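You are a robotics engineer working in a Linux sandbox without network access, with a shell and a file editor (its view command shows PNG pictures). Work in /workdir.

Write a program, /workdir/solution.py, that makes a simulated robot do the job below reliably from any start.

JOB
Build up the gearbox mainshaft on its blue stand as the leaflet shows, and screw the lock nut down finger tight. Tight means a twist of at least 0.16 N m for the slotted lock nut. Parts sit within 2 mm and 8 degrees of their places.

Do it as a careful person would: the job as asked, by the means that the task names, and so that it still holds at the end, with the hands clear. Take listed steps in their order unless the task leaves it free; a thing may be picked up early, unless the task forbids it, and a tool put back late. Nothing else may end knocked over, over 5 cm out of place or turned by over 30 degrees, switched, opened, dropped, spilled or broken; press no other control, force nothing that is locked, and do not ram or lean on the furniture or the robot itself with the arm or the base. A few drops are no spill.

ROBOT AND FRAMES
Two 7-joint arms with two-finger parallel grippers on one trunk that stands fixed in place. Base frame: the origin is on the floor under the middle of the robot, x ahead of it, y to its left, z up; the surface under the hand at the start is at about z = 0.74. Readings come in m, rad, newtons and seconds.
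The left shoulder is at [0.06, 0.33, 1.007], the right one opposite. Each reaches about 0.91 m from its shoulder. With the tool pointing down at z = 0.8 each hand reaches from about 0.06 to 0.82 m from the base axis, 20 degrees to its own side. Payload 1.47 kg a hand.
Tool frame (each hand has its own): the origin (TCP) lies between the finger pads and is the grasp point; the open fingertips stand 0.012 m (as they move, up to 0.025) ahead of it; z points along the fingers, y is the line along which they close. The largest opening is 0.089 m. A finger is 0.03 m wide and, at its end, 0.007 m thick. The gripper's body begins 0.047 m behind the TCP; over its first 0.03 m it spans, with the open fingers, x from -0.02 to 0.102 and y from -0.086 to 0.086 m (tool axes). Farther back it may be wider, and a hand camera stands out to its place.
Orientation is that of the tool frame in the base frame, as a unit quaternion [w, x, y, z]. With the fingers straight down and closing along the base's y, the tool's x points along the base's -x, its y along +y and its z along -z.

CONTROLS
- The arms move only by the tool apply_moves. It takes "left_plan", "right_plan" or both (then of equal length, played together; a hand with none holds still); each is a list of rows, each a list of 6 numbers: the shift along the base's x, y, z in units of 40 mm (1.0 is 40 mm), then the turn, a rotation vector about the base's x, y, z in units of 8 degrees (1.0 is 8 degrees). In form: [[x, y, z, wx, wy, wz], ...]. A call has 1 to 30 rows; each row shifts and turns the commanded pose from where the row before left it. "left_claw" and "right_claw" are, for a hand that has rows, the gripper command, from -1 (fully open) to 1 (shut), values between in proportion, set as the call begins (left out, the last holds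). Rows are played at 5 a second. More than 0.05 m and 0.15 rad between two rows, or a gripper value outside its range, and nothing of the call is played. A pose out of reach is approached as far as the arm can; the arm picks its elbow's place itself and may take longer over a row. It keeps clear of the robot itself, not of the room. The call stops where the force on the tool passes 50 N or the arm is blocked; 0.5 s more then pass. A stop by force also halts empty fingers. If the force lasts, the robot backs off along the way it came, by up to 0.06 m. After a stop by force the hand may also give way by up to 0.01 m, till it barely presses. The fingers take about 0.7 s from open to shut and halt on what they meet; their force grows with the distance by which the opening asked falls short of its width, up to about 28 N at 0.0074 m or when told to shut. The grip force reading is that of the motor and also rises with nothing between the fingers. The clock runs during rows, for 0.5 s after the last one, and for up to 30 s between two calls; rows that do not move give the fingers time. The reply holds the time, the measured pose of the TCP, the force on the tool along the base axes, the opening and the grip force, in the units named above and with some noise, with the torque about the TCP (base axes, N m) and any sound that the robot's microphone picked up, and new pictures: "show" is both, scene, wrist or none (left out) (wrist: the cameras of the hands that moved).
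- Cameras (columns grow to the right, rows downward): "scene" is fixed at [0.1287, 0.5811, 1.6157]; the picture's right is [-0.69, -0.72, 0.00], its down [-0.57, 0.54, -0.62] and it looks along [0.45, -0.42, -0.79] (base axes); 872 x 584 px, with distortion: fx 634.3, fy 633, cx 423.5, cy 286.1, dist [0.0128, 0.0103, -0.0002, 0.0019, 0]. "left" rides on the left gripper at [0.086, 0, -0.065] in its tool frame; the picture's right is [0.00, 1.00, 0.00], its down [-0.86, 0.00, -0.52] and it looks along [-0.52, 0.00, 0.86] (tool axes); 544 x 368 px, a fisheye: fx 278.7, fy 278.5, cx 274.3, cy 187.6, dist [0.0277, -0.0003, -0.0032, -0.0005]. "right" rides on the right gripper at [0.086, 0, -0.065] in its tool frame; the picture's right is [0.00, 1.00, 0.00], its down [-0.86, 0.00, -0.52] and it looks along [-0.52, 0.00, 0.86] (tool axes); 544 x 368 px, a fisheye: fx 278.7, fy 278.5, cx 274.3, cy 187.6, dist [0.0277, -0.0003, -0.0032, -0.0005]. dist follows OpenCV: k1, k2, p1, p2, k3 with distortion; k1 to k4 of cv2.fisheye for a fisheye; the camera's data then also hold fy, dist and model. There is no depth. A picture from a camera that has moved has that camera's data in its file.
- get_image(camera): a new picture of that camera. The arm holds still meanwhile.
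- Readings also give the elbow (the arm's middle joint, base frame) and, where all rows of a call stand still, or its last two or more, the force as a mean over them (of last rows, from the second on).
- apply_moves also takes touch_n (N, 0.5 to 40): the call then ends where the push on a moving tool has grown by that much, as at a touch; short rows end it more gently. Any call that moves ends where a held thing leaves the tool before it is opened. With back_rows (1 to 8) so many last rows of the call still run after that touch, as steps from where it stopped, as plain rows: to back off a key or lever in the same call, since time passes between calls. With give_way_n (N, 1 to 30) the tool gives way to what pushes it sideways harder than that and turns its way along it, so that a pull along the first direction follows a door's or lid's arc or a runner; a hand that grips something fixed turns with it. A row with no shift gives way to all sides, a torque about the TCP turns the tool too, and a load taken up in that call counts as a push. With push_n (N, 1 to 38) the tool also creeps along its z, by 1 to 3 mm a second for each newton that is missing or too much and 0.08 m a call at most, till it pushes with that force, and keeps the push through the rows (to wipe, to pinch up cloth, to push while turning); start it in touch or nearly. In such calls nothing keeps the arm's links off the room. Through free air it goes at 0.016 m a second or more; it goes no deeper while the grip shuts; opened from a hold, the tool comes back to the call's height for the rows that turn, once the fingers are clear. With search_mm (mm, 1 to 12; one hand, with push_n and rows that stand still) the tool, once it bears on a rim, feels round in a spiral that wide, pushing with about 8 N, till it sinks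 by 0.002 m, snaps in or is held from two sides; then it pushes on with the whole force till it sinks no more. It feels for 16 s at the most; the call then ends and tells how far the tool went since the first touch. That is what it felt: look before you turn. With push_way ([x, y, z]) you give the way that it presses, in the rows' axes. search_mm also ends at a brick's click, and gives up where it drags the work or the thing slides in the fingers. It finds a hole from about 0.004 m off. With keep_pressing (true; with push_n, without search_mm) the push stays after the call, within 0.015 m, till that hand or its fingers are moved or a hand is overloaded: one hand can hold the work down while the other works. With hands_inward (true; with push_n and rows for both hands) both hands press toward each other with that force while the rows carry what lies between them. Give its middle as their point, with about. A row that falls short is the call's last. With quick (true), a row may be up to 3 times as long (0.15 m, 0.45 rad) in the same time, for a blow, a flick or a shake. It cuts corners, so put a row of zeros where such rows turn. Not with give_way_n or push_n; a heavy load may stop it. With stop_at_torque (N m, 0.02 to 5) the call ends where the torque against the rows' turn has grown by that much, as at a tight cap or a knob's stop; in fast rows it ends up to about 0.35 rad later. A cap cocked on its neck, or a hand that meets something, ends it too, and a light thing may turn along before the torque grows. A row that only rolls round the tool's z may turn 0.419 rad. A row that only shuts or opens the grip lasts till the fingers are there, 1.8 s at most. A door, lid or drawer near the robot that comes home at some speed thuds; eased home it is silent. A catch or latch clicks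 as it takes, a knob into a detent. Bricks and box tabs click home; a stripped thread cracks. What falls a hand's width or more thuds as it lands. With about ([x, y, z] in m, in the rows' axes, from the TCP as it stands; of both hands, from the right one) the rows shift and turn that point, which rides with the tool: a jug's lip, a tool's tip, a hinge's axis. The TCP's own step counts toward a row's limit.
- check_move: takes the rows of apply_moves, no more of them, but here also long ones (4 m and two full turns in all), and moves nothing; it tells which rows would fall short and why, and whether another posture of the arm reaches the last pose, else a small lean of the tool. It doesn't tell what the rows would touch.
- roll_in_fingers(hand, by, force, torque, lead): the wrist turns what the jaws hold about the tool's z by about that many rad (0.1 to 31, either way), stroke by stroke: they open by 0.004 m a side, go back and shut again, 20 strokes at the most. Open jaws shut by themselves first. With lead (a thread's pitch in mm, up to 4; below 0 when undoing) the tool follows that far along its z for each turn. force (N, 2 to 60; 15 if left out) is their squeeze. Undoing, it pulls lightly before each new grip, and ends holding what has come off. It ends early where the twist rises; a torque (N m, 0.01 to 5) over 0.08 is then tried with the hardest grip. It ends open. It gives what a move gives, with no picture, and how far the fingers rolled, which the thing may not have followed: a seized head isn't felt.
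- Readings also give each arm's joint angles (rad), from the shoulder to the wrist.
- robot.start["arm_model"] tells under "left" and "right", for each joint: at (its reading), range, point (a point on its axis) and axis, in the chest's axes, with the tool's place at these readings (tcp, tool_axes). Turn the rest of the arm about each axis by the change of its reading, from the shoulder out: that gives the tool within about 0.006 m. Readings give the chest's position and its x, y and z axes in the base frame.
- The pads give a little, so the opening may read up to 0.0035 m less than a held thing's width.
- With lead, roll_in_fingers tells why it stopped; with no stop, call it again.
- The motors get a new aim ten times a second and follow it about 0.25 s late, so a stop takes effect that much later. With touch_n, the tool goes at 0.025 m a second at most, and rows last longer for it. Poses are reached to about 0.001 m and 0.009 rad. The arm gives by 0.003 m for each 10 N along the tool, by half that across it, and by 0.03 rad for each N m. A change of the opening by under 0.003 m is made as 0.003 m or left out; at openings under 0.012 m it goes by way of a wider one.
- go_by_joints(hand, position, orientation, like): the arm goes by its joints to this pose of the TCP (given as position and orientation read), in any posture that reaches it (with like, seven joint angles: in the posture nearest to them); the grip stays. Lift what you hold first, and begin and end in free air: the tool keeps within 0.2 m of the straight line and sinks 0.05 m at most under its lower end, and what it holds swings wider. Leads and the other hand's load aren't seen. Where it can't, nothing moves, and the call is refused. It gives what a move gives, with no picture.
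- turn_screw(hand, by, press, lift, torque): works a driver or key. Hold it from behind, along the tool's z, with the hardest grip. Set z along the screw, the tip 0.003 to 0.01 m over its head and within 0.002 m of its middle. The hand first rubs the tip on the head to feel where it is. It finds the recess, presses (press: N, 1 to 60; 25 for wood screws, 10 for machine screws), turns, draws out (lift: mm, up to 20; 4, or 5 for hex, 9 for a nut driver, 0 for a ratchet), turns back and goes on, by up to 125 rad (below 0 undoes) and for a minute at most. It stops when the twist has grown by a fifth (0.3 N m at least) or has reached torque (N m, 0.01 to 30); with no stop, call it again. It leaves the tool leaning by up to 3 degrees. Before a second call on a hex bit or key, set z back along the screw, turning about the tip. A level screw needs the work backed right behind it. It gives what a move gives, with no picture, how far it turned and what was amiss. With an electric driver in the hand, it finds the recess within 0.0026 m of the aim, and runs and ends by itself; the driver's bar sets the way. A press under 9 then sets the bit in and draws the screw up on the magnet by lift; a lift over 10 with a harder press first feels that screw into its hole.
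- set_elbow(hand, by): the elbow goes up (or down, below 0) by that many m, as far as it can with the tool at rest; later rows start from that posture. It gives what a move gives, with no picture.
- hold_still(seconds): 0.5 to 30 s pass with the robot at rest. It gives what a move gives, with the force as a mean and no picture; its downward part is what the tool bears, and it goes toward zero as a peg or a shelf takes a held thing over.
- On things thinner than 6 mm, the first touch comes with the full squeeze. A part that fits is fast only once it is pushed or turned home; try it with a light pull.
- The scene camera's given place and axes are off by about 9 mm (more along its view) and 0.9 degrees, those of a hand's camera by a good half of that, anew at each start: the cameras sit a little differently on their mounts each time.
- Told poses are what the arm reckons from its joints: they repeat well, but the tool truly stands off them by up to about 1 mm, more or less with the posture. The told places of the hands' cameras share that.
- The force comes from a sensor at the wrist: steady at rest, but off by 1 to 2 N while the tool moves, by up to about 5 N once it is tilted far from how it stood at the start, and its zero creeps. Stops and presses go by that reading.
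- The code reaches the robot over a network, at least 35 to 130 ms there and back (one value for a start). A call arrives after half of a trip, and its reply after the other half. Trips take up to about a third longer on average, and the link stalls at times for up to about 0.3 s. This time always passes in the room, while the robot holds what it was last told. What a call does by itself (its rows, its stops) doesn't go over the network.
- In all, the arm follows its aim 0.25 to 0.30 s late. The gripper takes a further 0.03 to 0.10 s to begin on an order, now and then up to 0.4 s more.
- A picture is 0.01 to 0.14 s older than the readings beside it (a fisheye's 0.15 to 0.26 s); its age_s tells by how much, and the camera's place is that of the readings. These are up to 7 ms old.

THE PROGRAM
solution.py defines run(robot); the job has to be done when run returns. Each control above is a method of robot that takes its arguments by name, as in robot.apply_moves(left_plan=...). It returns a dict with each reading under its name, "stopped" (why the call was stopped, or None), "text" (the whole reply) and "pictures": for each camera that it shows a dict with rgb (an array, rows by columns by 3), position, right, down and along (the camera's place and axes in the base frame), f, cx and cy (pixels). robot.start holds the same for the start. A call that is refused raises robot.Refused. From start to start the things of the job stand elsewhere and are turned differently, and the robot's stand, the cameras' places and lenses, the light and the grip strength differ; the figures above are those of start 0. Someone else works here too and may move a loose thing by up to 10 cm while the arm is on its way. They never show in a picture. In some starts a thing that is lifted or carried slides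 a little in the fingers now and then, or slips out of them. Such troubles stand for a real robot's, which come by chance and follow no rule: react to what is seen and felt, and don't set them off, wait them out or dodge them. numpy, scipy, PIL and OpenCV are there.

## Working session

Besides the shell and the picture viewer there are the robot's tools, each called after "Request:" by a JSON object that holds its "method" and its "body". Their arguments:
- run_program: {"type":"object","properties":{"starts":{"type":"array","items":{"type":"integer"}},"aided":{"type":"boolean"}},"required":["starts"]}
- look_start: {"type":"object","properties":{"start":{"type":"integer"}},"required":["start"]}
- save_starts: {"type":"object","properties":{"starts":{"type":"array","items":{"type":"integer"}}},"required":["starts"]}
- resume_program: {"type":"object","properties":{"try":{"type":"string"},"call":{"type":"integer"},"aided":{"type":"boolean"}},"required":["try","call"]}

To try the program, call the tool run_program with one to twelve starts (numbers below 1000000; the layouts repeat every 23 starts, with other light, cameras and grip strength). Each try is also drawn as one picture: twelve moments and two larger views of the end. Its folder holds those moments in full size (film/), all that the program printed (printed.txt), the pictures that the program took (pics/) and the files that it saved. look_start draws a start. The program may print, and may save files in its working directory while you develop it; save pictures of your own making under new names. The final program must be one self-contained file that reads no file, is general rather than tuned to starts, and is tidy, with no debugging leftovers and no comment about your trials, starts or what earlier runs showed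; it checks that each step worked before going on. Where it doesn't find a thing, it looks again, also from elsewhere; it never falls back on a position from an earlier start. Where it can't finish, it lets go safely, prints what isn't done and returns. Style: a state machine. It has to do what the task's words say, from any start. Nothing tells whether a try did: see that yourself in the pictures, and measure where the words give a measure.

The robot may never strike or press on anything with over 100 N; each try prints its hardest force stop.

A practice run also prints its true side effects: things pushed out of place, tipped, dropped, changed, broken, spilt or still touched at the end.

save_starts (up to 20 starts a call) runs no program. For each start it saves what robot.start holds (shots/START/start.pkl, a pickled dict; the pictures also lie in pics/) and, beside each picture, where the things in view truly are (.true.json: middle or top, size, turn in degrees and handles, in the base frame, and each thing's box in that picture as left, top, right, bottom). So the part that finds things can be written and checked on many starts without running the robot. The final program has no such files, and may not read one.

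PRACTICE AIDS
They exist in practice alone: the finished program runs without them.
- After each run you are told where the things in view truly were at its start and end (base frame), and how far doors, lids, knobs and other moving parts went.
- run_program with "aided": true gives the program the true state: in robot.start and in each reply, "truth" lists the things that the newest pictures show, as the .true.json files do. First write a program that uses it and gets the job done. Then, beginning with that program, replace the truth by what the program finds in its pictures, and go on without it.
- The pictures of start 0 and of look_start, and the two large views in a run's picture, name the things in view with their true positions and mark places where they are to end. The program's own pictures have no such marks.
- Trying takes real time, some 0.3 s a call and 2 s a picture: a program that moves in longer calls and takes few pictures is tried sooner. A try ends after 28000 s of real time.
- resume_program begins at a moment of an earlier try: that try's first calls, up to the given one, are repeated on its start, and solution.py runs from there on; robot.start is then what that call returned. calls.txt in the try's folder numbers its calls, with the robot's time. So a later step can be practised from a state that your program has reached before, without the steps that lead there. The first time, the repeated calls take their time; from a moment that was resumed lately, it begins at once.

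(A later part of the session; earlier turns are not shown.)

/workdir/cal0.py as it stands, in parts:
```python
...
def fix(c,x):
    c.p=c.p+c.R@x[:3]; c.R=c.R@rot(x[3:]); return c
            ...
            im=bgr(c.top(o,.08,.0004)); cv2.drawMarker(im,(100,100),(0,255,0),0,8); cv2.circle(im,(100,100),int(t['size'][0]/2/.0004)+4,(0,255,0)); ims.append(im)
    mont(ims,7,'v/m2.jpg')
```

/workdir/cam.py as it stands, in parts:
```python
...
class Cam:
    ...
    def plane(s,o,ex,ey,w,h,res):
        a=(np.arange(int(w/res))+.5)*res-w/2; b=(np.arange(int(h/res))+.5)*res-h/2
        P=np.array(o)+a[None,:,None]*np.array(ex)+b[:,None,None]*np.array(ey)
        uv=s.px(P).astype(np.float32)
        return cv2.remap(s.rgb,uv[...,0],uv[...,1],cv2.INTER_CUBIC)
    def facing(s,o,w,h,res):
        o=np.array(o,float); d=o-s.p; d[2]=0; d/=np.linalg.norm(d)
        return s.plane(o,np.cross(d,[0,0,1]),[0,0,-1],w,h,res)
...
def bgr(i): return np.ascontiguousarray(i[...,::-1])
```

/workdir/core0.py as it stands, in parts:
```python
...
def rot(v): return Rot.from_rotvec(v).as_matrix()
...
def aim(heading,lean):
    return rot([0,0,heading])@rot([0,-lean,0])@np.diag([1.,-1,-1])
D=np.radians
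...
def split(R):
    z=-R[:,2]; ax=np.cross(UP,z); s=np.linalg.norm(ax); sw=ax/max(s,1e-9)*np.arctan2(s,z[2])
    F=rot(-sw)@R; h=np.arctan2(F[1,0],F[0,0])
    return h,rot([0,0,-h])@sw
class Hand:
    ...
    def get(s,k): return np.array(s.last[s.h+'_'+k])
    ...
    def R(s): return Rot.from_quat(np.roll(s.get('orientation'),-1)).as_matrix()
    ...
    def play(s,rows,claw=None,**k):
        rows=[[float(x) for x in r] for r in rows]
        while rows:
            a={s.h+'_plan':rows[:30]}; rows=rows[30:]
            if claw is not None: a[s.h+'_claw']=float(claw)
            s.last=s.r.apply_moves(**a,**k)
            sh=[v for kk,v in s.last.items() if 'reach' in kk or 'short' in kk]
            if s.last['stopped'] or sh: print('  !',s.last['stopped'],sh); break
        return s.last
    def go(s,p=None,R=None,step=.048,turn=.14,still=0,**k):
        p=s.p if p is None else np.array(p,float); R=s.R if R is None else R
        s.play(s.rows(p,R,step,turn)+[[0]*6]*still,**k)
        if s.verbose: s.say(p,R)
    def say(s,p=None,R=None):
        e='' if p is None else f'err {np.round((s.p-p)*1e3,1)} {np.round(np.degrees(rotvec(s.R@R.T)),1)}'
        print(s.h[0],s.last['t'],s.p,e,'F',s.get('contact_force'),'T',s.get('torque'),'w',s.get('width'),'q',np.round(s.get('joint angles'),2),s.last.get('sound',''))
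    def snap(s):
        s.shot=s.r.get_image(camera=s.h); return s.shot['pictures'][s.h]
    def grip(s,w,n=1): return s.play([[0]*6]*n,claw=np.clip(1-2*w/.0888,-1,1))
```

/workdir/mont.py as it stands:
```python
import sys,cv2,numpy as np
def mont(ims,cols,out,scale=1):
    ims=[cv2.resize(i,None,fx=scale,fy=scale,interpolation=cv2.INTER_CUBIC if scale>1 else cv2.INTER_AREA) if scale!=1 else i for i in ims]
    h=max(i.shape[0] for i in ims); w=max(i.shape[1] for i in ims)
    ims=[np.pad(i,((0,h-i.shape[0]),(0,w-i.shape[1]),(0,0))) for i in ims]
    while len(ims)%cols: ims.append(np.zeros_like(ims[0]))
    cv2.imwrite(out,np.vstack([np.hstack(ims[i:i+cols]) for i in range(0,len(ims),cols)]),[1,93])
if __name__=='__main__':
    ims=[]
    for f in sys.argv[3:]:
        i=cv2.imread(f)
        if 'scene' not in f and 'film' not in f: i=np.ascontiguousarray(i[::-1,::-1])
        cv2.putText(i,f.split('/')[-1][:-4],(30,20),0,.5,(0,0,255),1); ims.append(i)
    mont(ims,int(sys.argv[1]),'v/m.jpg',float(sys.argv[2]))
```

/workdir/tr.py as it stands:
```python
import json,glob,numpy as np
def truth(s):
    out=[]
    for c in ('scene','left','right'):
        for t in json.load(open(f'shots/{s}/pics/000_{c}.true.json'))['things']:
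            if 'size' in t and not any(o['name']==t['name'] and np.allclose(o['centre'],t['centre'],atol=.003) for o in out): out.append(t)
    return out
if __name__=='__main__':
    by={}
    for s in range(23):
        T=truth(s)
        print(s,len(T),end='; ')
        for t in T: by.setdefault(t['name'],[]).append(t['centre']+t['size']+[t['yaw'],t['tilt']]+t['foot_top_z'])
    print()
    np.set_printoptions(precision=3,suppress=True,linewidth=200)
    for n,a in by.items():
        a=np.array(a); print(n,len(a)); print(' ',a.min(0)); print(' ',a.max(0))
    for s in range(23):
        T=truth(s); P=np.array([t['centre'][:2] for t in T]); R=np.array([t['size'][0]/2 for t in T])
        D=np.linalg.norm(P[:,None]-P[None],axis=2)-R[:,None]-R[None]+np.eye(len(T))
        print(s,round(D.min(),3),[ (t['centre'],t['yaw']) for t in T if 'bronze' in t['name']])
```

View /workdir/v/m.jpg

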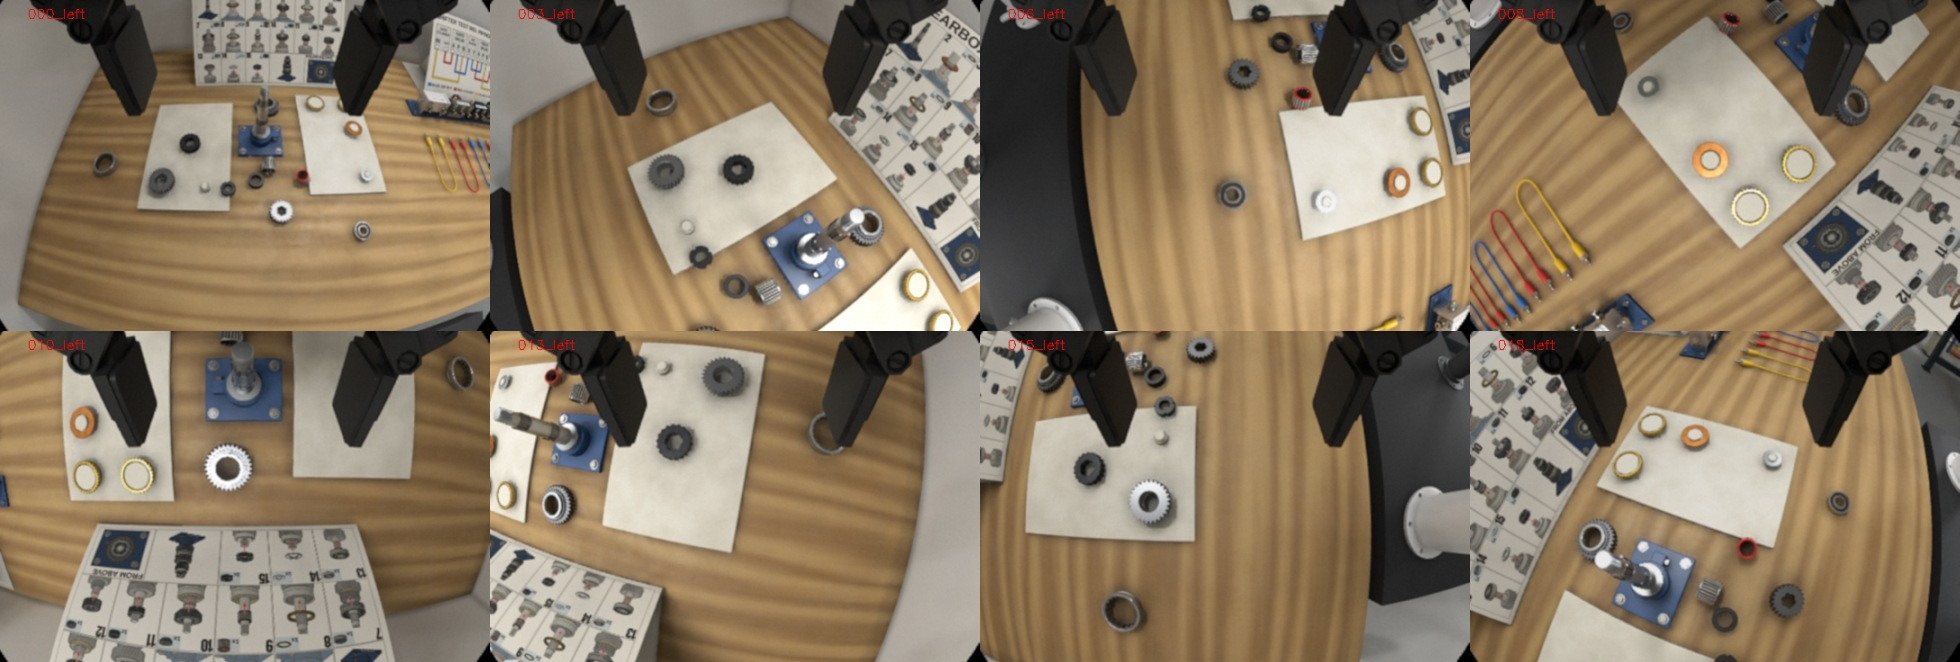

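```bash
cd /workdir; sed -i 's/np.arange(int(w\/res))/np.arange(round(w\/res))/; s/np.arange(int(h\/res))/np.arange(round(h\/res))/' cam.py; python3 - <<'E'
from cal0 import *
from mont import mont
x=np.r_[np.array([6.46,-4.54,-8.44])*1e-3,np.radians([.1,.75,-.75])]
ims=[]
for n in ('004','006','008'):
    c=fix(Cam('runs/004_start0/pics/'+n+'_left'),x)
    res=.0002
    im=bgr(c.facing([.635,.175,.84],.06,.18,res))
    for z in range(750,931,5):
        y=int((.93-z/1000)/res); cv2.line(im,(0,y),(25 if z%10==0 else 12,y),(0,0,255),1)
        if z%10==0: cv2.putText(im,str(z),(28,y+4),0,.4,(0,0,255),1)
    for X in range(0,301,25):
        for y in range(0,1440,25): cv2.line(im,(X,y),(X,y+1),(0,255,0),1)
    ims.append(im)
a=np.hstack(ims); b=cv2.imread('v/m2.jpg')
cv2.imwrite('v/m.jpg',np.hstack([a,cv2.resize(np.vstack([b[:,:900],np.pad(b[:300,900:],((0,0),(0,300),(0,0)))]),(900,900))]))
E
```

```text
(no output)
```

View /workdir/v/m.jpg

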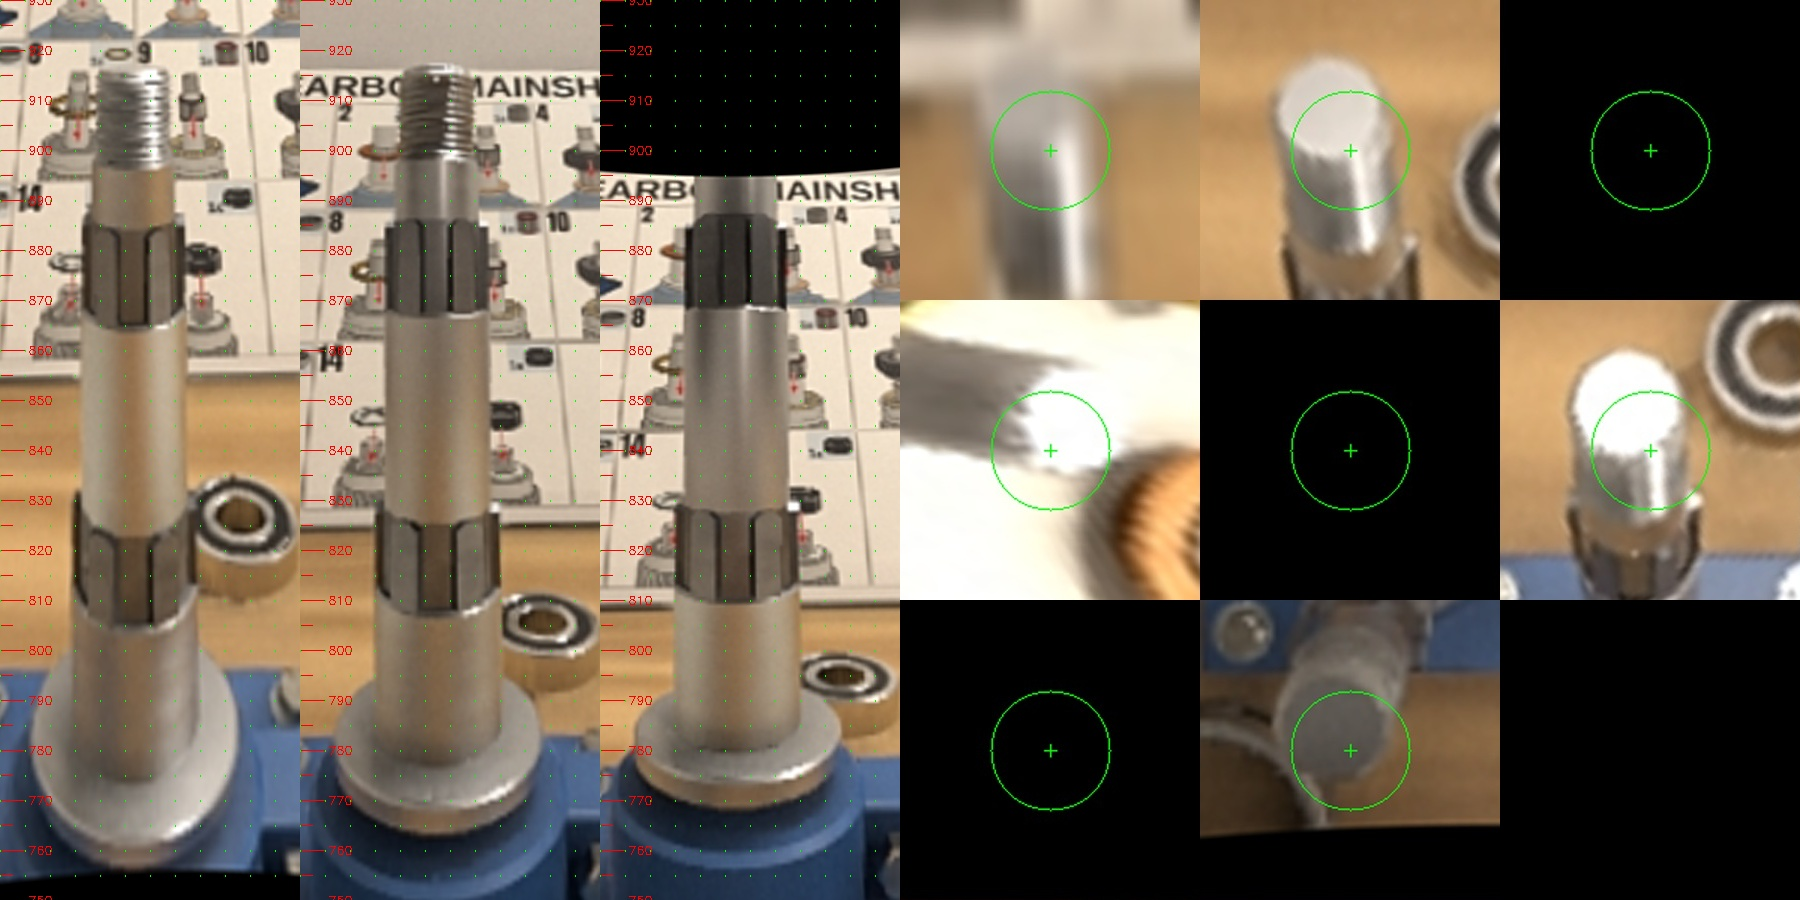

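```bash
cd /workdir; cat > exp0.py <<'E'
from core0 import *
from tr import truth
def tip(w):
    s0=.6448; s=s0-(.0888-w)/.11
    return .012+.055*(np.sqrt(1-s*s)-np.sqrt(1-s0*s0))
SEQ=[('bronze thrust washer',.048,.003,.783),('large needle bearing',.032,.026,.786),('large gear',.065,.026,.786),('brass synchro ring',.052,.006,.806),('splined hub',.05,.016,.812),('grooved sleeve',.06,.021,.8095),('brass synchro ring',.052,.006,.828),('small needle bearing',.028,.024,.828),('medium gear',.059,.024,.828),('black spacer',.034,.015,.852),('small gear',.047,.018,.867),('ball bearing',.04,.012,.885),('steel washer',.032,.002,.897),('slotted lock nut',.032,.012,.899)]
S=np.array([.640,.178,0]); TOP=.9165
def pick(L,i,head,lean=45):
    name,d,h,seat=SEQ[i]
    T=[t for t in truth(0) if t['name']==name]; t=T[-1] if i==6 else T[0]
    c=np.array(t['centre']); foot=t['foot_top_z'][0]
    below=.007 if h<.007 else -.002
    M=aim(D(head),D(lean)); K=np.array([-.015 if lean else 0,0,tip(d)])
    p=np.array([c[0],c[1],foot-below])-M@K
    L.go([*L.p[:2],.97]); L.go([*p[:2],.97],M,claw=1-2*min(.0888,d+.02)/.0888)
    L.go(p+[0,0,.05],M,still=1); L.snap()
    L.go(p,M,step=.02); L.say(p,M); L.grip(0,3); L.say()
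    G=L.R.T@(np.array([c[0],c[1],foot])-L.p)
    L.go(p+[0,0,.03],M,step=.02); L.go([*p[:2],.97],M)
    return G
def put(L,i,G,head,lean=45,off=(0,0,0),release=True):
    name,d,h,seat=SEQ[i]
    M=aim(D(head),D(lean)); at=lambda z:S+off+[0,0,z]-M@G
    L.go(at(.95),M); L.go(at(TOP+.004),M,step=.02); L.go(at(TOP+.004),M,still=2); L.say(at(TOP+.004),M); L.snap()
    goal=max(seat-.001,TOP-.12)
    L.go(at(goal),M,step=.005,touch_n=6); L.say(at(goal),M)
    L.play([[0]*6]*3); L.say(); print('   foot',(L.p+L.R@G).round(4),'seat',seat)
    L.snap()
    if release: let_go(L,d,M,head)
def let_go(L,d,M,head):
    L.grip(min(.0888,d+.02),3); L.say()
    L.go([*L.p[:2],.96]); 
    L.go(S+[0,0,.95]-L.R@np.array([-.015,0,.02])-.06*np.array([np.cos(D(head)),np.sin(D(head)),0]),still=1); L.snap()
    print([ (t['name'],t['centre'],t.get('tilt'),t.get('yaw')) for t in L.shot.get('truth',[]) if np.hypot(*(t['centre']-S)[:2])<.03][-3:])
E
cat > solution.py <<'E'
import sys
sys.path.insert(0,'/workdir')
from exp0 import *
def run(robot):
    L=Hand(robot,'left'); R=Hand(robot,'right')
    R.go([.25,-.50,1.12],aim(D(120),0))
    L.go([.55,.15,1.0],aim(D(-100),0))
    for i,head in ((0,-38),(1,-60),(2,-40),(3,-45)):
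        print('==',SEQ[i][0])
        G=pick(L,i,head); put(L,i,G,-40)
E
```

```text
(no output)
```

Request:
{"method": "run_program", "body": {"starts": [0], "aided": true}}

```text
start 0: the program crashed; ended at 6 s after 2 calls; force stops 0; side effects: none; picture: runs/008_start0/film.png
truly, at the start (base frame, m): bronze thrust washer middle [0.569, -0.072, 0.759], turned -88.0 degrees; large needle bearing middle [0.499, -0.073, 0.761], turned 48.0 degrees; large gear middle [0.42, 0.412, 0.753], turned 16.0 degrees; brass synchro ring middle [0.649, 0.021, 0.761], turned -88.0 degrees; splined hub middle [0.68, 0.441, 0.756], turned 151.0 degrees; grooved sleeve middle [0.558, 0.226, 0.75], turned 153.0 degrees; brass synchro ring middle [0.652, -0.069, 0.761], turned -88.0 degrees; small needle bearing middle [0.474, 0.151, 0.752], turned 167.0 degrees; medium gear middle [0.822, 0.471, 0.752], turned 168.0 degrees; black spacer middle [0.565, 0.118, 0.747], turned 68.0 degrees; small gear middle [0.354, 0.231, 0.749], turned 14.0 degrees; ball bearing middle [0.734, 0.143, 0.746], turned -108.0 degrees; steel washer middle [0.434, -0.078, 0.759], turned -88.0 degrees; slotted lock nut middle [0.712, 0.26, 0.746], turned 101.0 degrees
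truly, at the end (base frame, m): bronze thrust washer middle [0.569, -0.072, 0.759], turned -88.0 degrees; large needle bearing middle [0.499, -0.073, 0.761], turned 48.0 degrees; large gear middle [0.42, 0.412, 0.753], turned 16.0 degrees; brass synchro ring middle [0.649, 0.021, 0.761], turned -88.0 degrees; splined hub middle [0.68, 0.441, 0.756], turned 151.0 degrees; grooved sleeve middle [0.558, 0.226, 0.75], turned 153.0 degrees; brass synchro ring middle [0.652, -0.069, 0.761], turned -88.0 degrees; small needle bearing middle [0.474, 0.151, 0.752], turned 167.0 degrees; medium gear middle [0.822, 0.471, 0.752], turned 168.0 degrees; black spacer middle [0.565, 0.118, 0.747], turned 68.0 degrees; small gear middle [0.354, 0.231, 0.749], turned 14.0 degrees; ball bearing middle [0.734, 0.143, 0.746], turned -108.0 degrees; steel washer middle [0.434, -0.078, 0.759], turned -88.0 degrees; slotted lock nut middle [0.712, 0.26, 0.746], turned 101.0 degrees; parts board middle [0.542, -0.028, 0.751], turned -88.0 degrees; parts board middle [0.635, 0.377, 0.751], turned -90.0 degrees
== bronze thrust washer
Traceback (most recent call last):
  File "solution.py", line 10, in run
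    G=pick(L,i,head); put(L,i,G,-40)
  File "/workdir/exp0.py", line 10, in pick
    T=[t for t in truth(0) if t['name']==name]; t=T[-1] if i==6 else T[0]
                  ~~~~~^^^
  File "/workdir/tr.py", line 5, in truth
    for t in json.load(open(f'shots/{s}/pics/000_{c}.true.json'))['things']:
                       ~~~~^^^^^^^^^^^^^^^^^^^^^^^^^^^^^^^^^^^^^
FileNotFoundError: [Errno 2] No such file or directory: 'shots/0/pics/000_scene.true.json'
```

```bash
cd /workdir; sed -i "s#f'shots/#f'/workdir/shots/#" tr.py
```

```text
(no output)
```

Request:
{"method": "run_program", "body": {"starts": [0], "aided": true}}

```text
start 0: the program ran to its end; ended at 111 s after 78 calls; force stops 0; side effects: none; picture: runs/009_start0/film.png
truly, at the start (base frame, m): bronze thrust washer middle [0.569, -0.072, 0.759], turned -88.0 degrees; large needle bearing middle [0.499, -0.073, 0.761], turned 48.0 degrees; large gear middle [0.42, 0.412, 0.753], turned 16.0 degrees; brass synchro ring middle [0.649, 0.021, 0.761], turned -88.0 degrees; splined hub middle [0.68, 0.441, 0.756], turned 151.0 degrees; grooved sleeve middle [0.558, 0.226, 0.75], turned 153.0 degrees; brass synchro ring middle [0.652, -0.069, 0.761], turned -88.0 degrees; small needle bearing middle [0.474, 0.151, 0.752], turned 167.0 degrees; medium gear middle [0.822, 0.471, 0.752], turned 168.0 degrees; black spacer middle [0.565, 0.118, 0.747], turned 68.0 degrees; small gear middle [0.354, 0.231, 0.749], turned 14.0 degrees; ball bearing middle [0.734, 0.143, 0.746], turned -108.0 degrees; steel washer middle [0.434, -0.078, 0.759], turned -88.0 degrees; slotted lock nut middle [0.712, 0.26, 0.746], turned 101.0 degrees
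truly, at the end (base frame, m): large needle bearing middle [0.64, 0.177, 0.8], turned 66.0 degrees; large gear middle [0.64, 0.177, 0.8], turned 16.0 degrees; brass synchro ring middle [0.64, 0.177, 0.81], turned -82.0 degrees; splined hub middle [0.68, 0.441, 0.756], turned 151.0 degrees; grooved sleeve middle [0.558, 0.226, 0.75], turned 153.0 degrees; brass synchro ring middle [0.652, -0.069, 0.761], turned -88.0 degrees; small needle bearing middle [0.474, 0.151, 0.752], turned 167.0 degrees; medium gear middle [0.822, 0.471, 0.752], turned 168.0 degrees; black spacer middle [0.565, 0.118, 0.747], turned 68.0 degrees; small gear middle [0.354, 0.231, 0.749], turned 14.0 degrees; ball bearing middle [0.734, 0.143, 0.746], turned -108.0 degrees; steel washer middle [0.434, -0.078, 0.759], turned -88.0 degrees; slotted lock nut middle [0.712, 0.26, 0.746], turned 101.0 degrees; parts board middle [0.635, 0.377, 0.751], turned -90.0 degrees; parts board middle [0.542, -0.028, 0.751], turned -88.0 degrees; leaflet middle [0.93, 0.116, 0.873], turned -89.0 degrees
04 0.06] w 0.0516 q [ 0.42  0.42 -0.2   2.09  1.82  0.39 -2.12] 
[('bronze thrust washer', [0.64, 0.177, 0.785], 0, -94.0), ('large needle bearing', [0.64, 0.177, 0.8], 0, 66.0)]
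== large gear
l 64.9 [0.4179 0.4147 0.7663] err [ 0.4  0.6 -0.2] [ 0.  -0.3 -0.1] F [ 0.1 -1.2  0.4] T [0.2  0.05 0.1 ] w 0.0848 q [ 0.45  0.26 -0.98  2.68  1.66  0.94 -2.68] 
l 66.5 [0.4177 0.4143 0.7663]  F [ 0.  -1.1  0.4] T [0.15 0.04 0.09] w 0.0636 q [ 0.45  0.26 -0.98  2.68  1.66  0.93 -2.68] 
l 73.7 [0.638  0.1806 0.946 ] err [ 0.1  0.3 -0.8] [ 0.   0.  -0.1] F [ 0.2 -1.1 -2.8] T [0.2  0.05 0.08] w 0.0636 q [ 0.54  0.17 -0.32  2.13  1.28  0.39 -1.58] 
l 79.4 [0.6376 0.1802 0.824 ] err [-0.3 -0.1  1.2] [-0.   0.1 -0.3] F [ 1.  -2.7 -2.6] T [0.18 0.04 0.08] w 0.0636 q [ 0.47  0.43 -0.25  2.07  1.83  0.41 -2.11] 
l 80.5 [0.6376 0.1802 0.824 ]  F [ 1.6 -3.2 -3.1] T [0.18 0.04 0.08] w 0.0636 q [ 0.47  0.43 -0.25  2.07  1.83  0.41 -2.11] 
   foot [0.6397 0.1779 0.7977] seat 0.786
l 82.0 [0.6382 0.1808 0.8237]  F [ 0.2 -0.9  0.3] T [0.17 0.05 0.07] w 0.0852 q [ 0.47  0.44 -0.25  2.07  1.82  0.41 -2.11] 
[('bronze thrust washer', [0.64, 0.177, 0.785], 0, -93.0), ('large needle bearing', [0.64, 0.177, 0.8], 0, 66.0), ('large gear', [0.64, 0.177, 0.8], 0, 16.0)]
== brass synchro ring
l 91.6 [0.646  0.0247 0.7777] err [0.6 0.1 0.4] [ 0.1  0.  -0.3] F [ 0.4 -1.2  0.4] T [0.2  0.06 0.06] w 0.0725 q [ 0.56  0.69 -0.06  1.77  1.96  0.24 -2.15] 
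l 93.1 [0.6448 0.0245 0.7773]  F [ 0.3 -1.1  0.5] T [0.21 0.07 0.07] w 0.0516 q [ 0.56  0.69 -0.06  1.77  1.98  0.23 -2.15] 
l 100.0 [0.6352 0.181  0.9397] err [-0.3 -0.1 -0.1] [ 0.1 -0.4 -0.3] F [ 0.3 -0.9  0. ] T [0.17 0.05 0.06] w 0.0516 q [ 0.44  0.17 -0.21  2.14  1.31  0.36 -1.62] 
  ! stopped in row 24 (left hand): the force on the tool changed by as much as was asked; the commanded pose now lies on the row's line, as far along as the tool got []
l 105.7 [0.6359 0.1809 0.8298] err [ 0.4 -0.2  5.5] [0.1 0.3 0.1] F [ 0.5 -0.9  0.7] T [0.2  0.05 0.06] w 0.0516 q [ 0.43  0.41 -0.21  2.08  1.79  0.39 -2.08] 
l 106.9 [0.6353 0.1804 0.8298]  F [1.  0.  0.4] T [0.21 0.02 0.07] w 0.0516 q [ 0.43  0.41 -0.21  2.08  1.79  0.39 -2.09] 
   foot [0.6397 0.1773 0.8105] seat 0.806
l 108.6 [0.6353 0.1804 0.8298]  F [ 0.4 -1.1  0.2] T [0.18 0.06 0.06] w 0.0725 q [ 0.43  0.41 -0.21  2.08  1.79  0.39 -2.09] 
[('large needle bearing', [0.64, 0.177, 0.8], 0, 66.0), ('large gear', [0.64, 0.177, 0.8], 0, 16.0), ('brass synchro ring', [0.64, 0.177, 0.81], 0, -82.0)]
```

```bash
cd /workdir; head -22 runs/009_start0/printed.txt | cut -c1-150; python3 mont.py 4 0.9 $(ls runs/009_start0/pics/*left.png | tail -n +2)
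```

```text
== bronze thrust washer
l 13.2 [ 0.5649 -0.0686  0.7791] err [ 0.3 -0.   1.3] [-0.1 -0.1  0.1] F [ 0.3 -1.1  0.4] T [0.18 0.07 0.09] w 0.0679 q [ 0.35  0.77  0.49  2.05  0.57
l 14.7 [ 0.5644 -0.0686  0.7786]  F [ 0.5 -1.   0.6] T [0.19 0.1  0.06] w 0.0475 q [ 0.35  0.77  0.49  2.05  0.57 -0.51 -0.72] 
l 21.3 [0.6348 0.1805 0.9407] err [-0.7 -1.1 -0.4] [ 0.  -0.   0.2] F [ 0.  -0.9 -0.1] T [0.16 0.02 0.08] w 0.0475 q [ 0.53  0.17 -0.3   2.14  1.32  0
l 26.9 [0.6349 0.1813 0.8183] err [-0.6 -0.3  1.2] [ 0.  -0.1 -0.1] F [2.  0.3 0.6] T [0.22 0.01 0.11] w 0.0475 q [ 0.46  0.44 -0.24  2.08  1.85  0.41
l 28.1 [0.6349 0.1813 0.8183]  F [2.2 0.5 0.6] T [0.2  0.01 0.1 ] w 0.0475 q [ 0.46  0.44 -0.24  2.08  1.85  0.41 -2.14] 
   foot [0.6394 0.1777 0.7977] seat 0.783
l 29.7 [0.6346 0.1808 0.8182]  F [ 0.2 -1.1  0.4] T [0.19 0.05 0.09] w 0.0684 q [ 0.46  0.44 -0.24  2.08  1.84  0.42 -2.13] 
[('bronze thrust washer', [0.64, 0.177, 0.785], 0, -94.0)]
== large needle bearing
l 39.2 [ 0.4958 -0.068   0.7782] err [ 0.2 -0.8  0.3] [ 0.1 -0.1  0.2] F [ 0.3 -0.9  0.4] T [0.18 0.04 0.02] w 0.0524 q [ 0.82  0.52 -0.07  2.02  2.23
l 40.6 [ 0.495  -0.0671  0.7779]  F [ 0.2 -1.1  0.2] T [0.19 0.03 0.04] w 0.0319 q [ 0.82  0.52 -0.07  2.03  2.23  0.28 -2.43] 
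l 47.2 [0.6339 0.1818 0.9502] err [-0.3 -0.4 -0.2] [-0.1 -0.2 -0. ] F [ 0.2 -1.   0.2] T [0.19 0.06 0.08] w 0.0316 q [ 0.44  0.14 -0.21  2.15  1.26  0
l 52.8 [0.6345 0.1821 0.8261] err [ 0.3 -0.1 -0.3] [ 0.2  0.1 -0.1] F [ 2.4 -1.7  0.6] T [0.19 0.02 0.1 ] w 0.0316 q [ 0.42  0.42 -0.2   2.08  1.81  0
l 54.0 [0.6345 0.1821 0.8261]  F [ 2.6 -1.9  0.5] T [0.18 0.01 0.1 ] w 0.0316 q [ 0.42  0.42 -0.2   2.08  1.81  0.39 -2.12] 
   foot [0.6402 0.1779 0.7962] seat 0.786
l 55.6 [0.6338 0.1817 0.8255]  F [ 0.2 -0.8  0.3] T [0.15 0.04 0.06] w 0.0516 q [ 0.42  0.42 -0.2   2.09  1.82  0.39 -2.12] 
[('bronze thrust washer', [0.64, 0.177, 0.785], 0, -94.0), ('large needle bearing', [0.64, 0.177, 0.8], 0, 66.0)]
== large gear
l 64.9 [0.4179 0.4147 0.7663] err [ 0.4  0.6 -0.2] [ 0.  -0.3 -0.1] F [ 0.1 -1.2  0.4] T [0.2  0.05 0.1 ] w 0.0848 q [ 0.45  0.26 -0.98  2.68  1.66  0
l 66.5 [0.4177 0.4143 0.7663]  F [ 0.  -1.1  0.4] T [0.15 0.04 0.09] w 0.0636 q [ 0.45  0.26 -0.98  2.68  1.66  0.93 -2.68] 
l 73.7 [0.638  0.1806 0.946 ] err [ 0.1  0.3 -0.8] [ 0.   0.  -0.1] F [ 0.2 -1.1 -2.8] T [0.2  0.05 0.08] w 0.0636 q [ 0.54  0.17 -0.32  2.13  1.28  0
```

View /workdir/v/m.jpg

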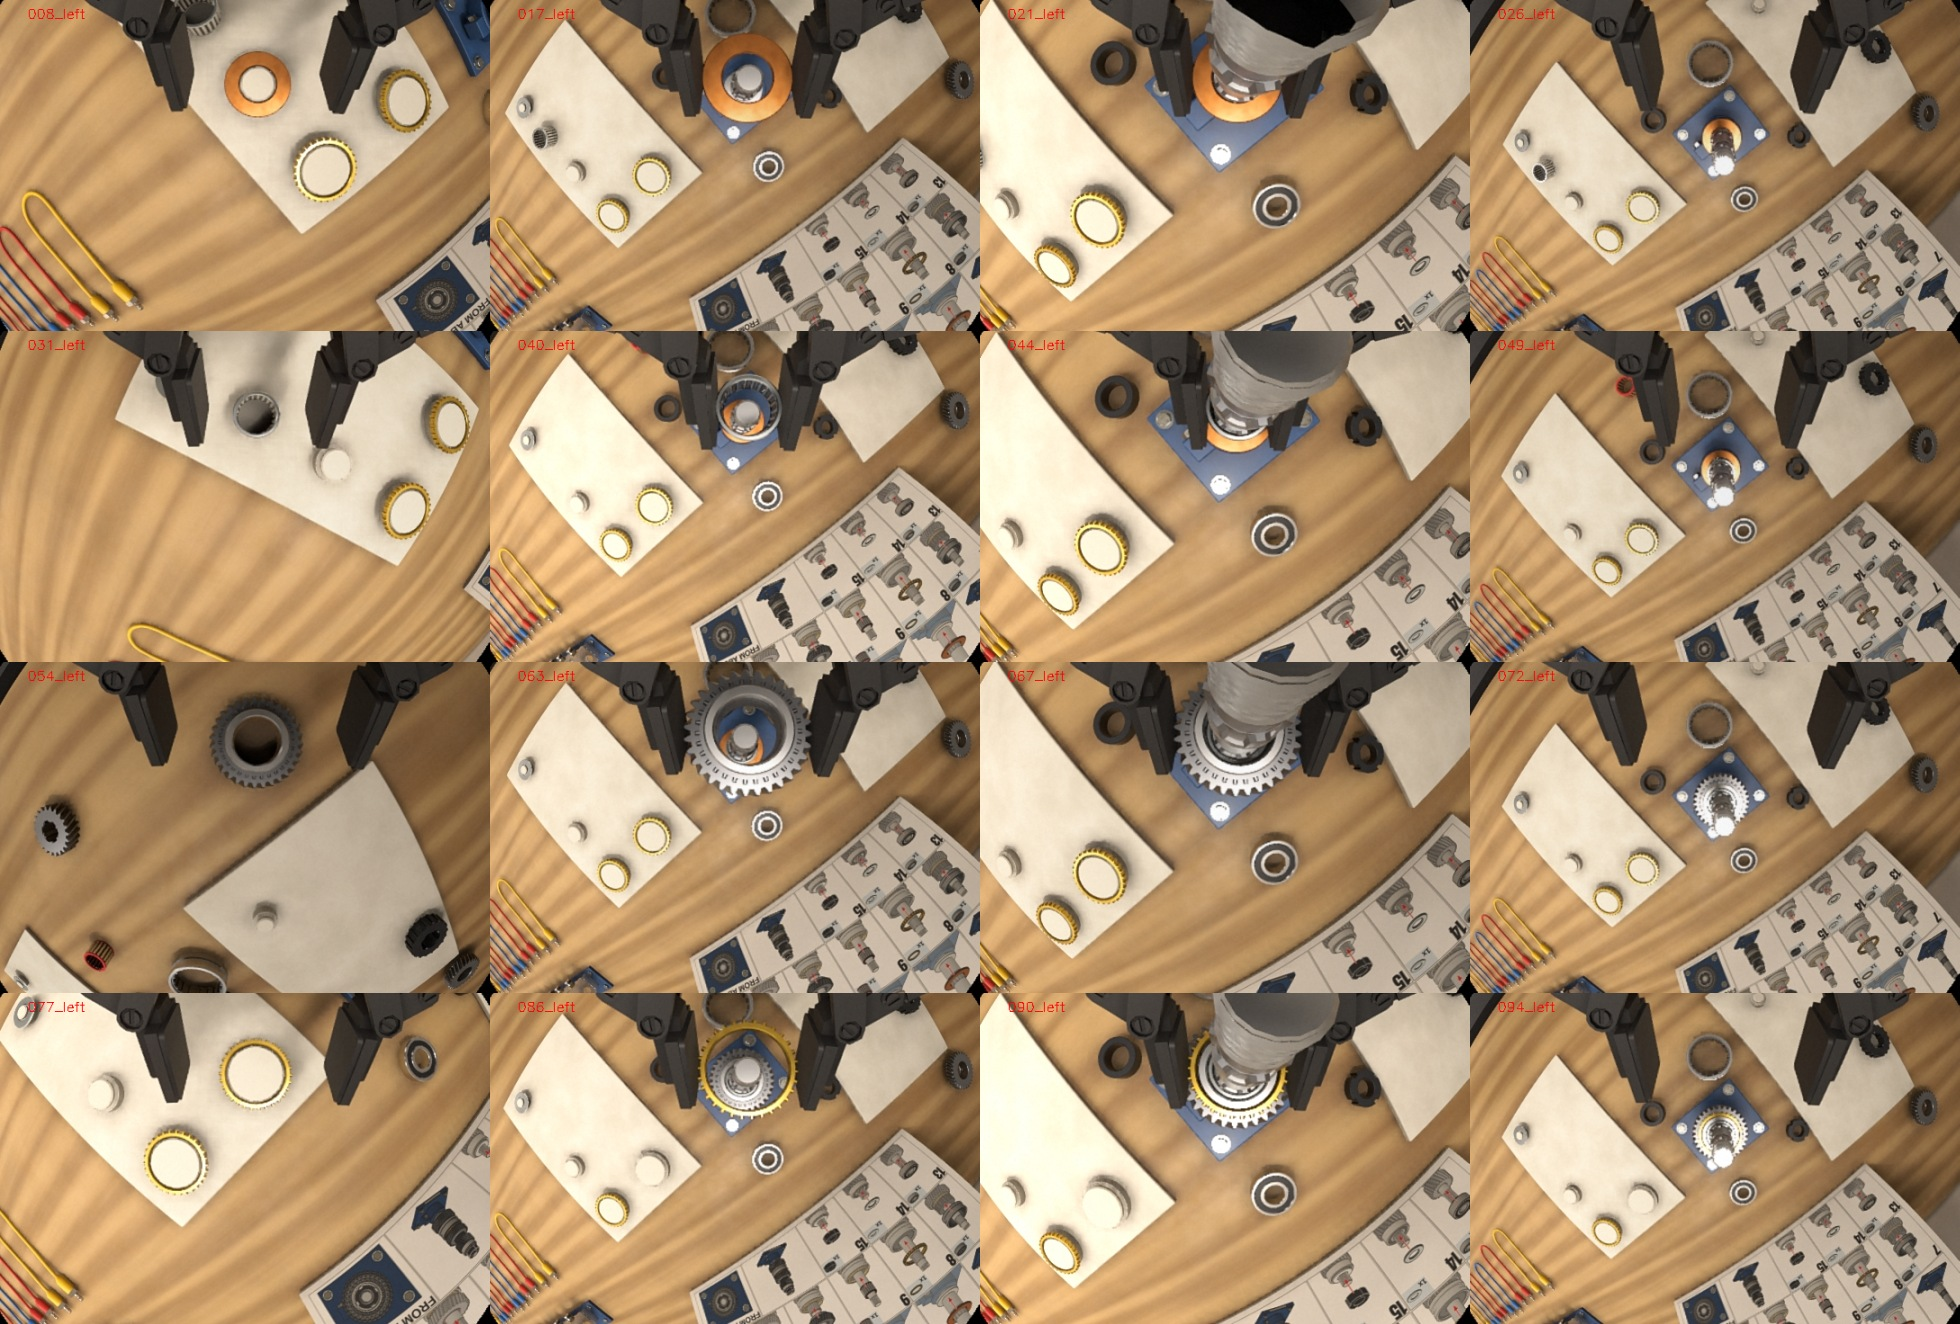

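```bash
cd /workdir; sed -i "s/.003,.783)/.003,.784)/; s/.026,.786)/.026,.787)/g; s/.006,.806)/.006,.807)/; s/.016,.812)/.016,.813)/; s/.021,.8095)/.021,.8105)/; s/,.828)/,.829)/g; s/.015,.852)/.015,.853)/; s/.018,.867)/.018,.868)/; s/.012,.885)/.012,.886)/; s/.002,.897)/.002,.898)/; s/.012,.899)/.012,.900)/; s/S=np.array(\[.640,.178,0\])/S=np.array([.640,.1775,0])/" exp0.py
sed -i "s/print('  !',s.last\['stopped'\],sh)/print('  !',str(s.last['stopped'])[:75],sh)/; s/,'q',np.round(s.get('joint angles'),2)//" core0.py
cat >> exp0.py <<'E'
def twist(L,i,G,step=4,n=16):
    name,d,h,seat=SEQ[i]
    for k in range(n):
        foot=L.p+L.R@G
        if foot[2]<seat+.003: break
        M=rot([0,0,D(step)])@L.R
        L.go(S+[0,0,foot[2]+.0015]-M@G,M)
        L.go(S+[0,0,seat-.001]-M@G,M,step=.003,touch_n=6)
        print('  head',np.degrees(split(L.R)[0]).round(1),'foot',(L.p+L.R@G).round(4),L.get('contact_force'),L.get('torque'))
E
cat > solution.py <<'E'
import sys
sys.path.insert(0,'/workdir')
from exp0 import *
def run(robot):
    L=Hand(robot,'left')
    for i,head in ((4,-10),(5,-80),(6,-45),(7,-60),(8,10),(9,-70),(10,-70)):
        print('==',SEQ[i][0])
        G=pick(L,i,head); put(L,i,G,-60,release=False)
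        if i in (4,5,10): twist(L,i,G)
        let_go(L,SEQ[i][1],L.R,-50)
E
```

```text
(no output)
```

Request:
{"method": "resume_program", "body": {"try": "009_start0", "call": 78, "aided": true}}

```text
start 0: the program ran to its end; ended at 318 s after 185 calls; force stops 0; side effects: none; picture: runs/010_start0/film.png
truly, at the start (base frame, m): bronze thrust washer middle [0.569, -0.072, 0.759], turned -88.0 degrees; large needle bearing middle [0.499, -0.073, 0.761], turned 48.0 degrees; large gear middle [0.42, 0.412, 0.753], turned 16.0 degrees; brass synchro ring middle [0.649, 0.021, 0.761], turned -88.0 degrees; splined hub middle [0.68, 0.441, 0.756], turned 151.0 degrees; grooved sleeve middle [0.558, 0.226, 0.75], turned 153.0 degrees; brass synchro ring middle [0.652, -0.069, 0.761], turned -88.0 degrees; small needle bearing middle [0.474, 0.151, 0.752], turned 167.0 degrees; medium gear middle [0.822, 0.471, 0.752], turned 168.0 degrees; black spacer middle [0.565, 0.118, 0.747], turned 68.0 degrees; small gear middle [0.354, 0.231, 0.749], turned 14.0 degrees; ball bearing middle [0.734, 0.143, 0.746], turned -108.0 degrees; steel washer middle [0.434, -0.078, 0.759], turned -88.0 degrees; slotted lock nut middle [0.712, 0.26, 0.746], turned 101.0 degrees
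truly, at the end (base frame, m): large gear middle [0.64, 0.177, 0.8], turned 16.0 degrees; brass synchro ring middle [0.64, 0.177, 0.81], turned -82.0 degrees; splined hub middle [0.64, 0.177, 0.821], turned 121.0 degrees; grooved sleeve middle [0.64, 0.18, 0.837], turned -123.0 degrees; brass synchro ring middle [0.642, 0.102, 0.748], turned -95.0 degrees; small needle bearing middle [0.451, 0.225, 0.754], turned -93.0 degrees; medium gear middle [0.631, 0.248, 0.757], turned 81.0 degrees; black spacer middle [0.565, 0.118, 0.747], turned 68.0 degrees; small gear middle [0.354, 0.231, 0.749], turned 14.0 degrees; ball bearing middle [0.734, 0.143, 0.746], turned -108.0 degrees; steel washer middle [0.434, -0.078, 0.759], turned -88.0 degrees; slotted lock nut middle [0.712, 0.26, 0.746], turned 101.0 degrees; parts board middle [0.635, 0.381, 0.751], turned -90.0 degrees; parts board middle [0.542, -0.028, 0.751], turned -88.0 degrees; leaflet middle [0.93, 0.116, 0.873], turned -89.0 degrees
w 1: joint 2, 7 at its end (1 is at the shoulder); short by 0.011 m and 0.017 rad)']
  ! None ['row 5 (row 5: joint 6, 7 at its end (1 is at the shoulder); short by 0.045 m and 0.017 rad)']
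  ! None ['row 1 (row 1: joint 6, 7 at its end (1 is at the shoulder); short by 0.011 m and 0.0 rad)']
  ! None ['row 1 (row 1: joint 6, 7 at its end (1 is at the shoulder); short by 0.032 m and 0.0 rad)']
l 297.9 [0.5275 0.1984 1.0387] err [-107.6   18.   -17.8] [-0.1  0.2 -2.5] F [ 0.1 -1.2  0.1] T [0.2  0.01 0.05] w 0.0 
  ! None ['row 2 (row 2: joint 6, 7 at its end (1 is at the shoulder); short by 0.006 m and 0.0 rad)']
l 299.0 [0.5303 0.1972 1.0377] err [-104.8   16.8   34.7] [-0.2  0.2 -1.8] F [-0.2 -1.2  0.3] T [ 0.21 -0.01  0.08] w 0.0 
l 300.1 [0.531  0.1963 1.0378]  F [-0.1 -1.2  0.4] T [0.22 0.   0.07] w 0.0 
   foot [0.5354 0.1927 0.9018] seat 0.868
  ! None ['row 1 (row 1: joint 6, 7 at its end (1 is at the shoulder); short by 0.03 m and 0.017 rad)']
  ! None ['row 4 (row 4: joint 6, 7 at its end (1 is at the shoulder); short by 0.005 m and 0.0 rad)']
  head -60.9 foot [0.5463 0.1888 0.8987] [ 0.  -1.2  0.2] [0.21 0.01 0.06]
  ! None ['row 1 (row 1: joint 6, 7 at its end (1 is at the shoulder); short by 0.046 m and 0.035 rad)']
  ! None ['row 4 (row 4: joint 6, 7 at its end (1 is at the shoulder); short by 0.004 m and 0.017 rad)']
  head -59.4 foot [0.5546 0.1873 0.8947] [ 0.1 -1.1  0.1] [0.19 0.01 0.05]
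  ! None ['row 1 (row 1: joint 7 at its end (1 is at the shoulder); short by 0.04 m and 0.035 rad)']
  ! None ['row 4 (row 4: joint 6, 7 at its end (1 is at the shoulder); short by 0.005 m and 0.0 rad)']
  head -58.5 foot [0.5634 0.1847 0.8922] [ 0.1 -1.1  0.2] [0.19 0.02 0.04]
  ! None ['row 1 (row 1: joint 7 at its end (1 is at the shoulder); short by 0.034 m and 0.035 rad)']
  ! None ['row 2 (row 2: joint 7 at its end (1 is at the shoulder); short by 0.003 m and 0.0 rad)']
  head -57.3 foot [0.5702 0.1852 0.8899] [-0.1 -1.3  0.3] [0.22 0.   0.07]
  ! None ['row 1 (row 1: joint 7 at its end (1 is at the shoulder); short by 0.032 m and 0.035 rad)']
  head -50.6 foot [0.608  0.188  0.8628] [ 0.1 -1.2  0.2] [0.21 0.01 0.06]
l 316.1 [0.6103 0.193  0.9984]  F [ 0.1 -1.1  0.2] T [0.21 0.01 0.06] w 0.0672 
  ! None ['row 1 (row 1: joint 7 at its end (1 is at the shoulder); short by 0.009 m and 0.017 rad)']
[('brass synchro ring', [0.64, 0.177, 0.81], 0, -82.0), ('splined hub', [0.64, 0.177, 0.821], 0, 121.0), ('grooved sleeve', [0.64, 0.18, 0.837], 4, -123.0)]
```

```bash
cd /workdir; head -52 runs/010_start0/printed.txt | cut -c1-170; python3 mont.py 4 0.9 $(ls runs/010_start0/pics/*left.png | tail -n +18 | head -12)
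```

```text
== splined hub
l 116.3 [0.6747 0.4418 0.7767] err [-0.  -0.1  0.1] [ 0.1 -0.1 -0.1] F [ 0.5 -0.7  0.2] T [0.12 0.09 0.08] w 0.0696 
l 118.5 [0.6744 0.4419 0.7768]  F [ 0.5 -1.2  0.6] T [0.17 0.07 0.09] w 0.0496 
l 125.1 [0.6364 0.1827 0.9502] err [-0.5  0.3  0.9] [ 0.2 -0.3 -0.3] F [ 0.  -1.2 -1.6] T [0.2  0.01 0.06] w 0.0496 
  ! stopped in row 21 (left hand): the force on the tool changed by as much as  []
l 129.9 [0.6374 0.1823 0.8574] err [ 0.5 -0.1 16.6] [-0.1 -0.1 -0.2] F [ 0.5 -1.5  0.9] T [0.22 0.05 0.04] w 0.0496 
l 131.1 [0.6374 0.1823 0.8574]  F [ 2.6 -2.3  0.2] T [0.2  0.03 0.03] w 0.0496 
   foot [0.6405 0.1773 0.8286] seat 0.813
  ! stopped in row 4 (left hand): the force on the tool changed by as much as w []
  head -56.1 foot [0.6405 0.1772 0.8282] [ 2.7 -2.5  0.6] [0.19 0.02 0.07]
  ! stopped in row 4 (left hand): the force on the tool changed by as much as w []
  head -51.9 foot [0.6405 0.1771 0.8279] [ 2.9 -3.   0.4] [0.19 0.02 0.08]
  ! stopped in row 3 (left hand): the force on the tool changed by as much as w []
  head -48.0 foot [0.6404 0.1773 0.8272] [ 5.4 -3.9 -0.3] [ 0.2  -0.02  0.08]
  ! stopped in row 3 (left hand): the force on the tool changed by as much as w []
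  head -43.7 foot [0.6406 0.177  0.8265] [ 1.2 -2.2  1.2] [0.18 0.06 0.11]
  head -39.8 foot [0.6407 0.1771 0.8146] [ 4.6 -3.3  0.2] [0.17 0.   0.04]
l 143.9 [0.6356 0.1811 0.8414]  F [ 0.5 -1.4  0.4] T [0.23 0.09 0.09] w 0.0701 
[('large gear', [0.64, 0.177, 0.8], 0, 16.0), ('brass synchro ring', [0.64, 0.177, 0.81], 0, -82.0), ('splined hub', [0.64, 0.177, 0.821], 0, 122.0)]
== grooved sleeve
l 151.8 [0.5575 0.23   0.7676] err [ 0.2 -0.   0.3] [-0.2 -0.  -0.4] F [ 0.3 -1.3  0.6] T [ 0.26  0.03 -0.01] w 0.08 
l 153.4 [0.5589 0.2325 0.7697]  F [-0.6  1.5  4.5] T [ 0.32 -0.1   0.07] w 0.0595 
l 160.6 [0.6388 0.1842 0.9504] err [0.1 0.2 0.2] [-0.1  0.2 -0.4] F [ 0.3 -1.2 -1.1] T [0.21 0.04 0.04] w 0.0595 
  ! stopped in row 22 (left hand): the force on the tool changed by as much as  []
l 165.7 [0.6384 0.1833 0.8557] err [-0.3 -0.7 16.5] [-0.3  0.3 -0.1] F [-0.1 -1.   0.3] T [0.19 0.08 0.03] w 0.0595 
l 166.8 [0.6383 0.1832 0.8559]  F [-0.2 -1.4  0.5] T [0.17 0.05 0.05] w 0.0595 
   foot [0.6396 0.1767 0.8262] seat 0.8105
  ! stopped in row 3 (left hand): the force on the tool changed by as much as w []
  head -56.1 foot [0.6398 0.177  0.8266] [-2.6 -2.   0.8] [0.16 0.08 0.04]
  ! stopped in row 3 (left hand): the force on the tool changed by as much as w []
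  head -52.0 foot [0.6401 0.177  0.8266] [-2.1 -2.8  0. ] [0.19 0.11 0.02]
  ! stopped in row 3 (left hand): the force on the tool changed by as much as w []
  head -47.8 foot [0.6411 0.1799 0.8289] [-0.1 -0.7  0.5] [0.14 0.01 0.06]
  ! stopped in row 4 (left hand): the force on the tool changed by as much as w []
  head -44.2 foot [0.64   0.1766 0.8261] [ 0.1 -0.9  0.4] [0.16 0.1  0.04]
  ! stopped in row 3 (left hand): the force on the tool changed by as much as w []
  head -39.9 foot [0.6397 0.1772 0.8266] [ 0.3 -1.7  0.1] [0.14 0.04 0.08]
  ! stopped in row 3 (left hand): the force on the tool changed by as much as w []
  head -36.1 foot [0.6398 0.177  0.8269] [-0.5 -2.3  0.1] [0.19 0.03 0.11]
  ! stopped in row 3 (left hand): the force on the tool changed by as much as w []
  head -31.7 foot [0.6401 0.1768 0.8267] [ 0.  -1.   0.1] [0.2  0.03 0.09]
  ! stopped in row 3 (left hand): the force on the tool changed by as much as w []
  head -27.7 foot [0.6397 0.177  0.8264] [ 0.7 -1.4  0.2] [0.16 0.08 0.09]
  ! stopped in row 3 (left hand): the force on the tool changed by as much as w []
  head -24.0 foot [0.6401 0.1776 0.8283] [ 0.3 -1.4 -1.1] [0.22 0.07 0.13]
  ! stopped in row 3 (left hand): the force on the tool changed by as much as w []
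  head -20.1 foot [0.6408 0.1784 0.8284] [ 0.4 -0.9  0.2] [0.14 0.08 0.09]
  ! stopped in row 4 (left hand): the force on the tool changed by as much as w []
  head -16.1 foot [0.6399 0.177  0.8264] [-0.2 -1.5  0.5] [0.16 0.06 0.11]
  ! stopped in row 3 (left hand): the force on the tool changed by as much as w []
  head -12.3 foot [0.6397 0.1774 0.8263] [ 0.7 -3.7  0. ] [0.09 0.07 0.12]
  ! stopped in row 3 (left hand): the force on the tool changed by as much as w []
```

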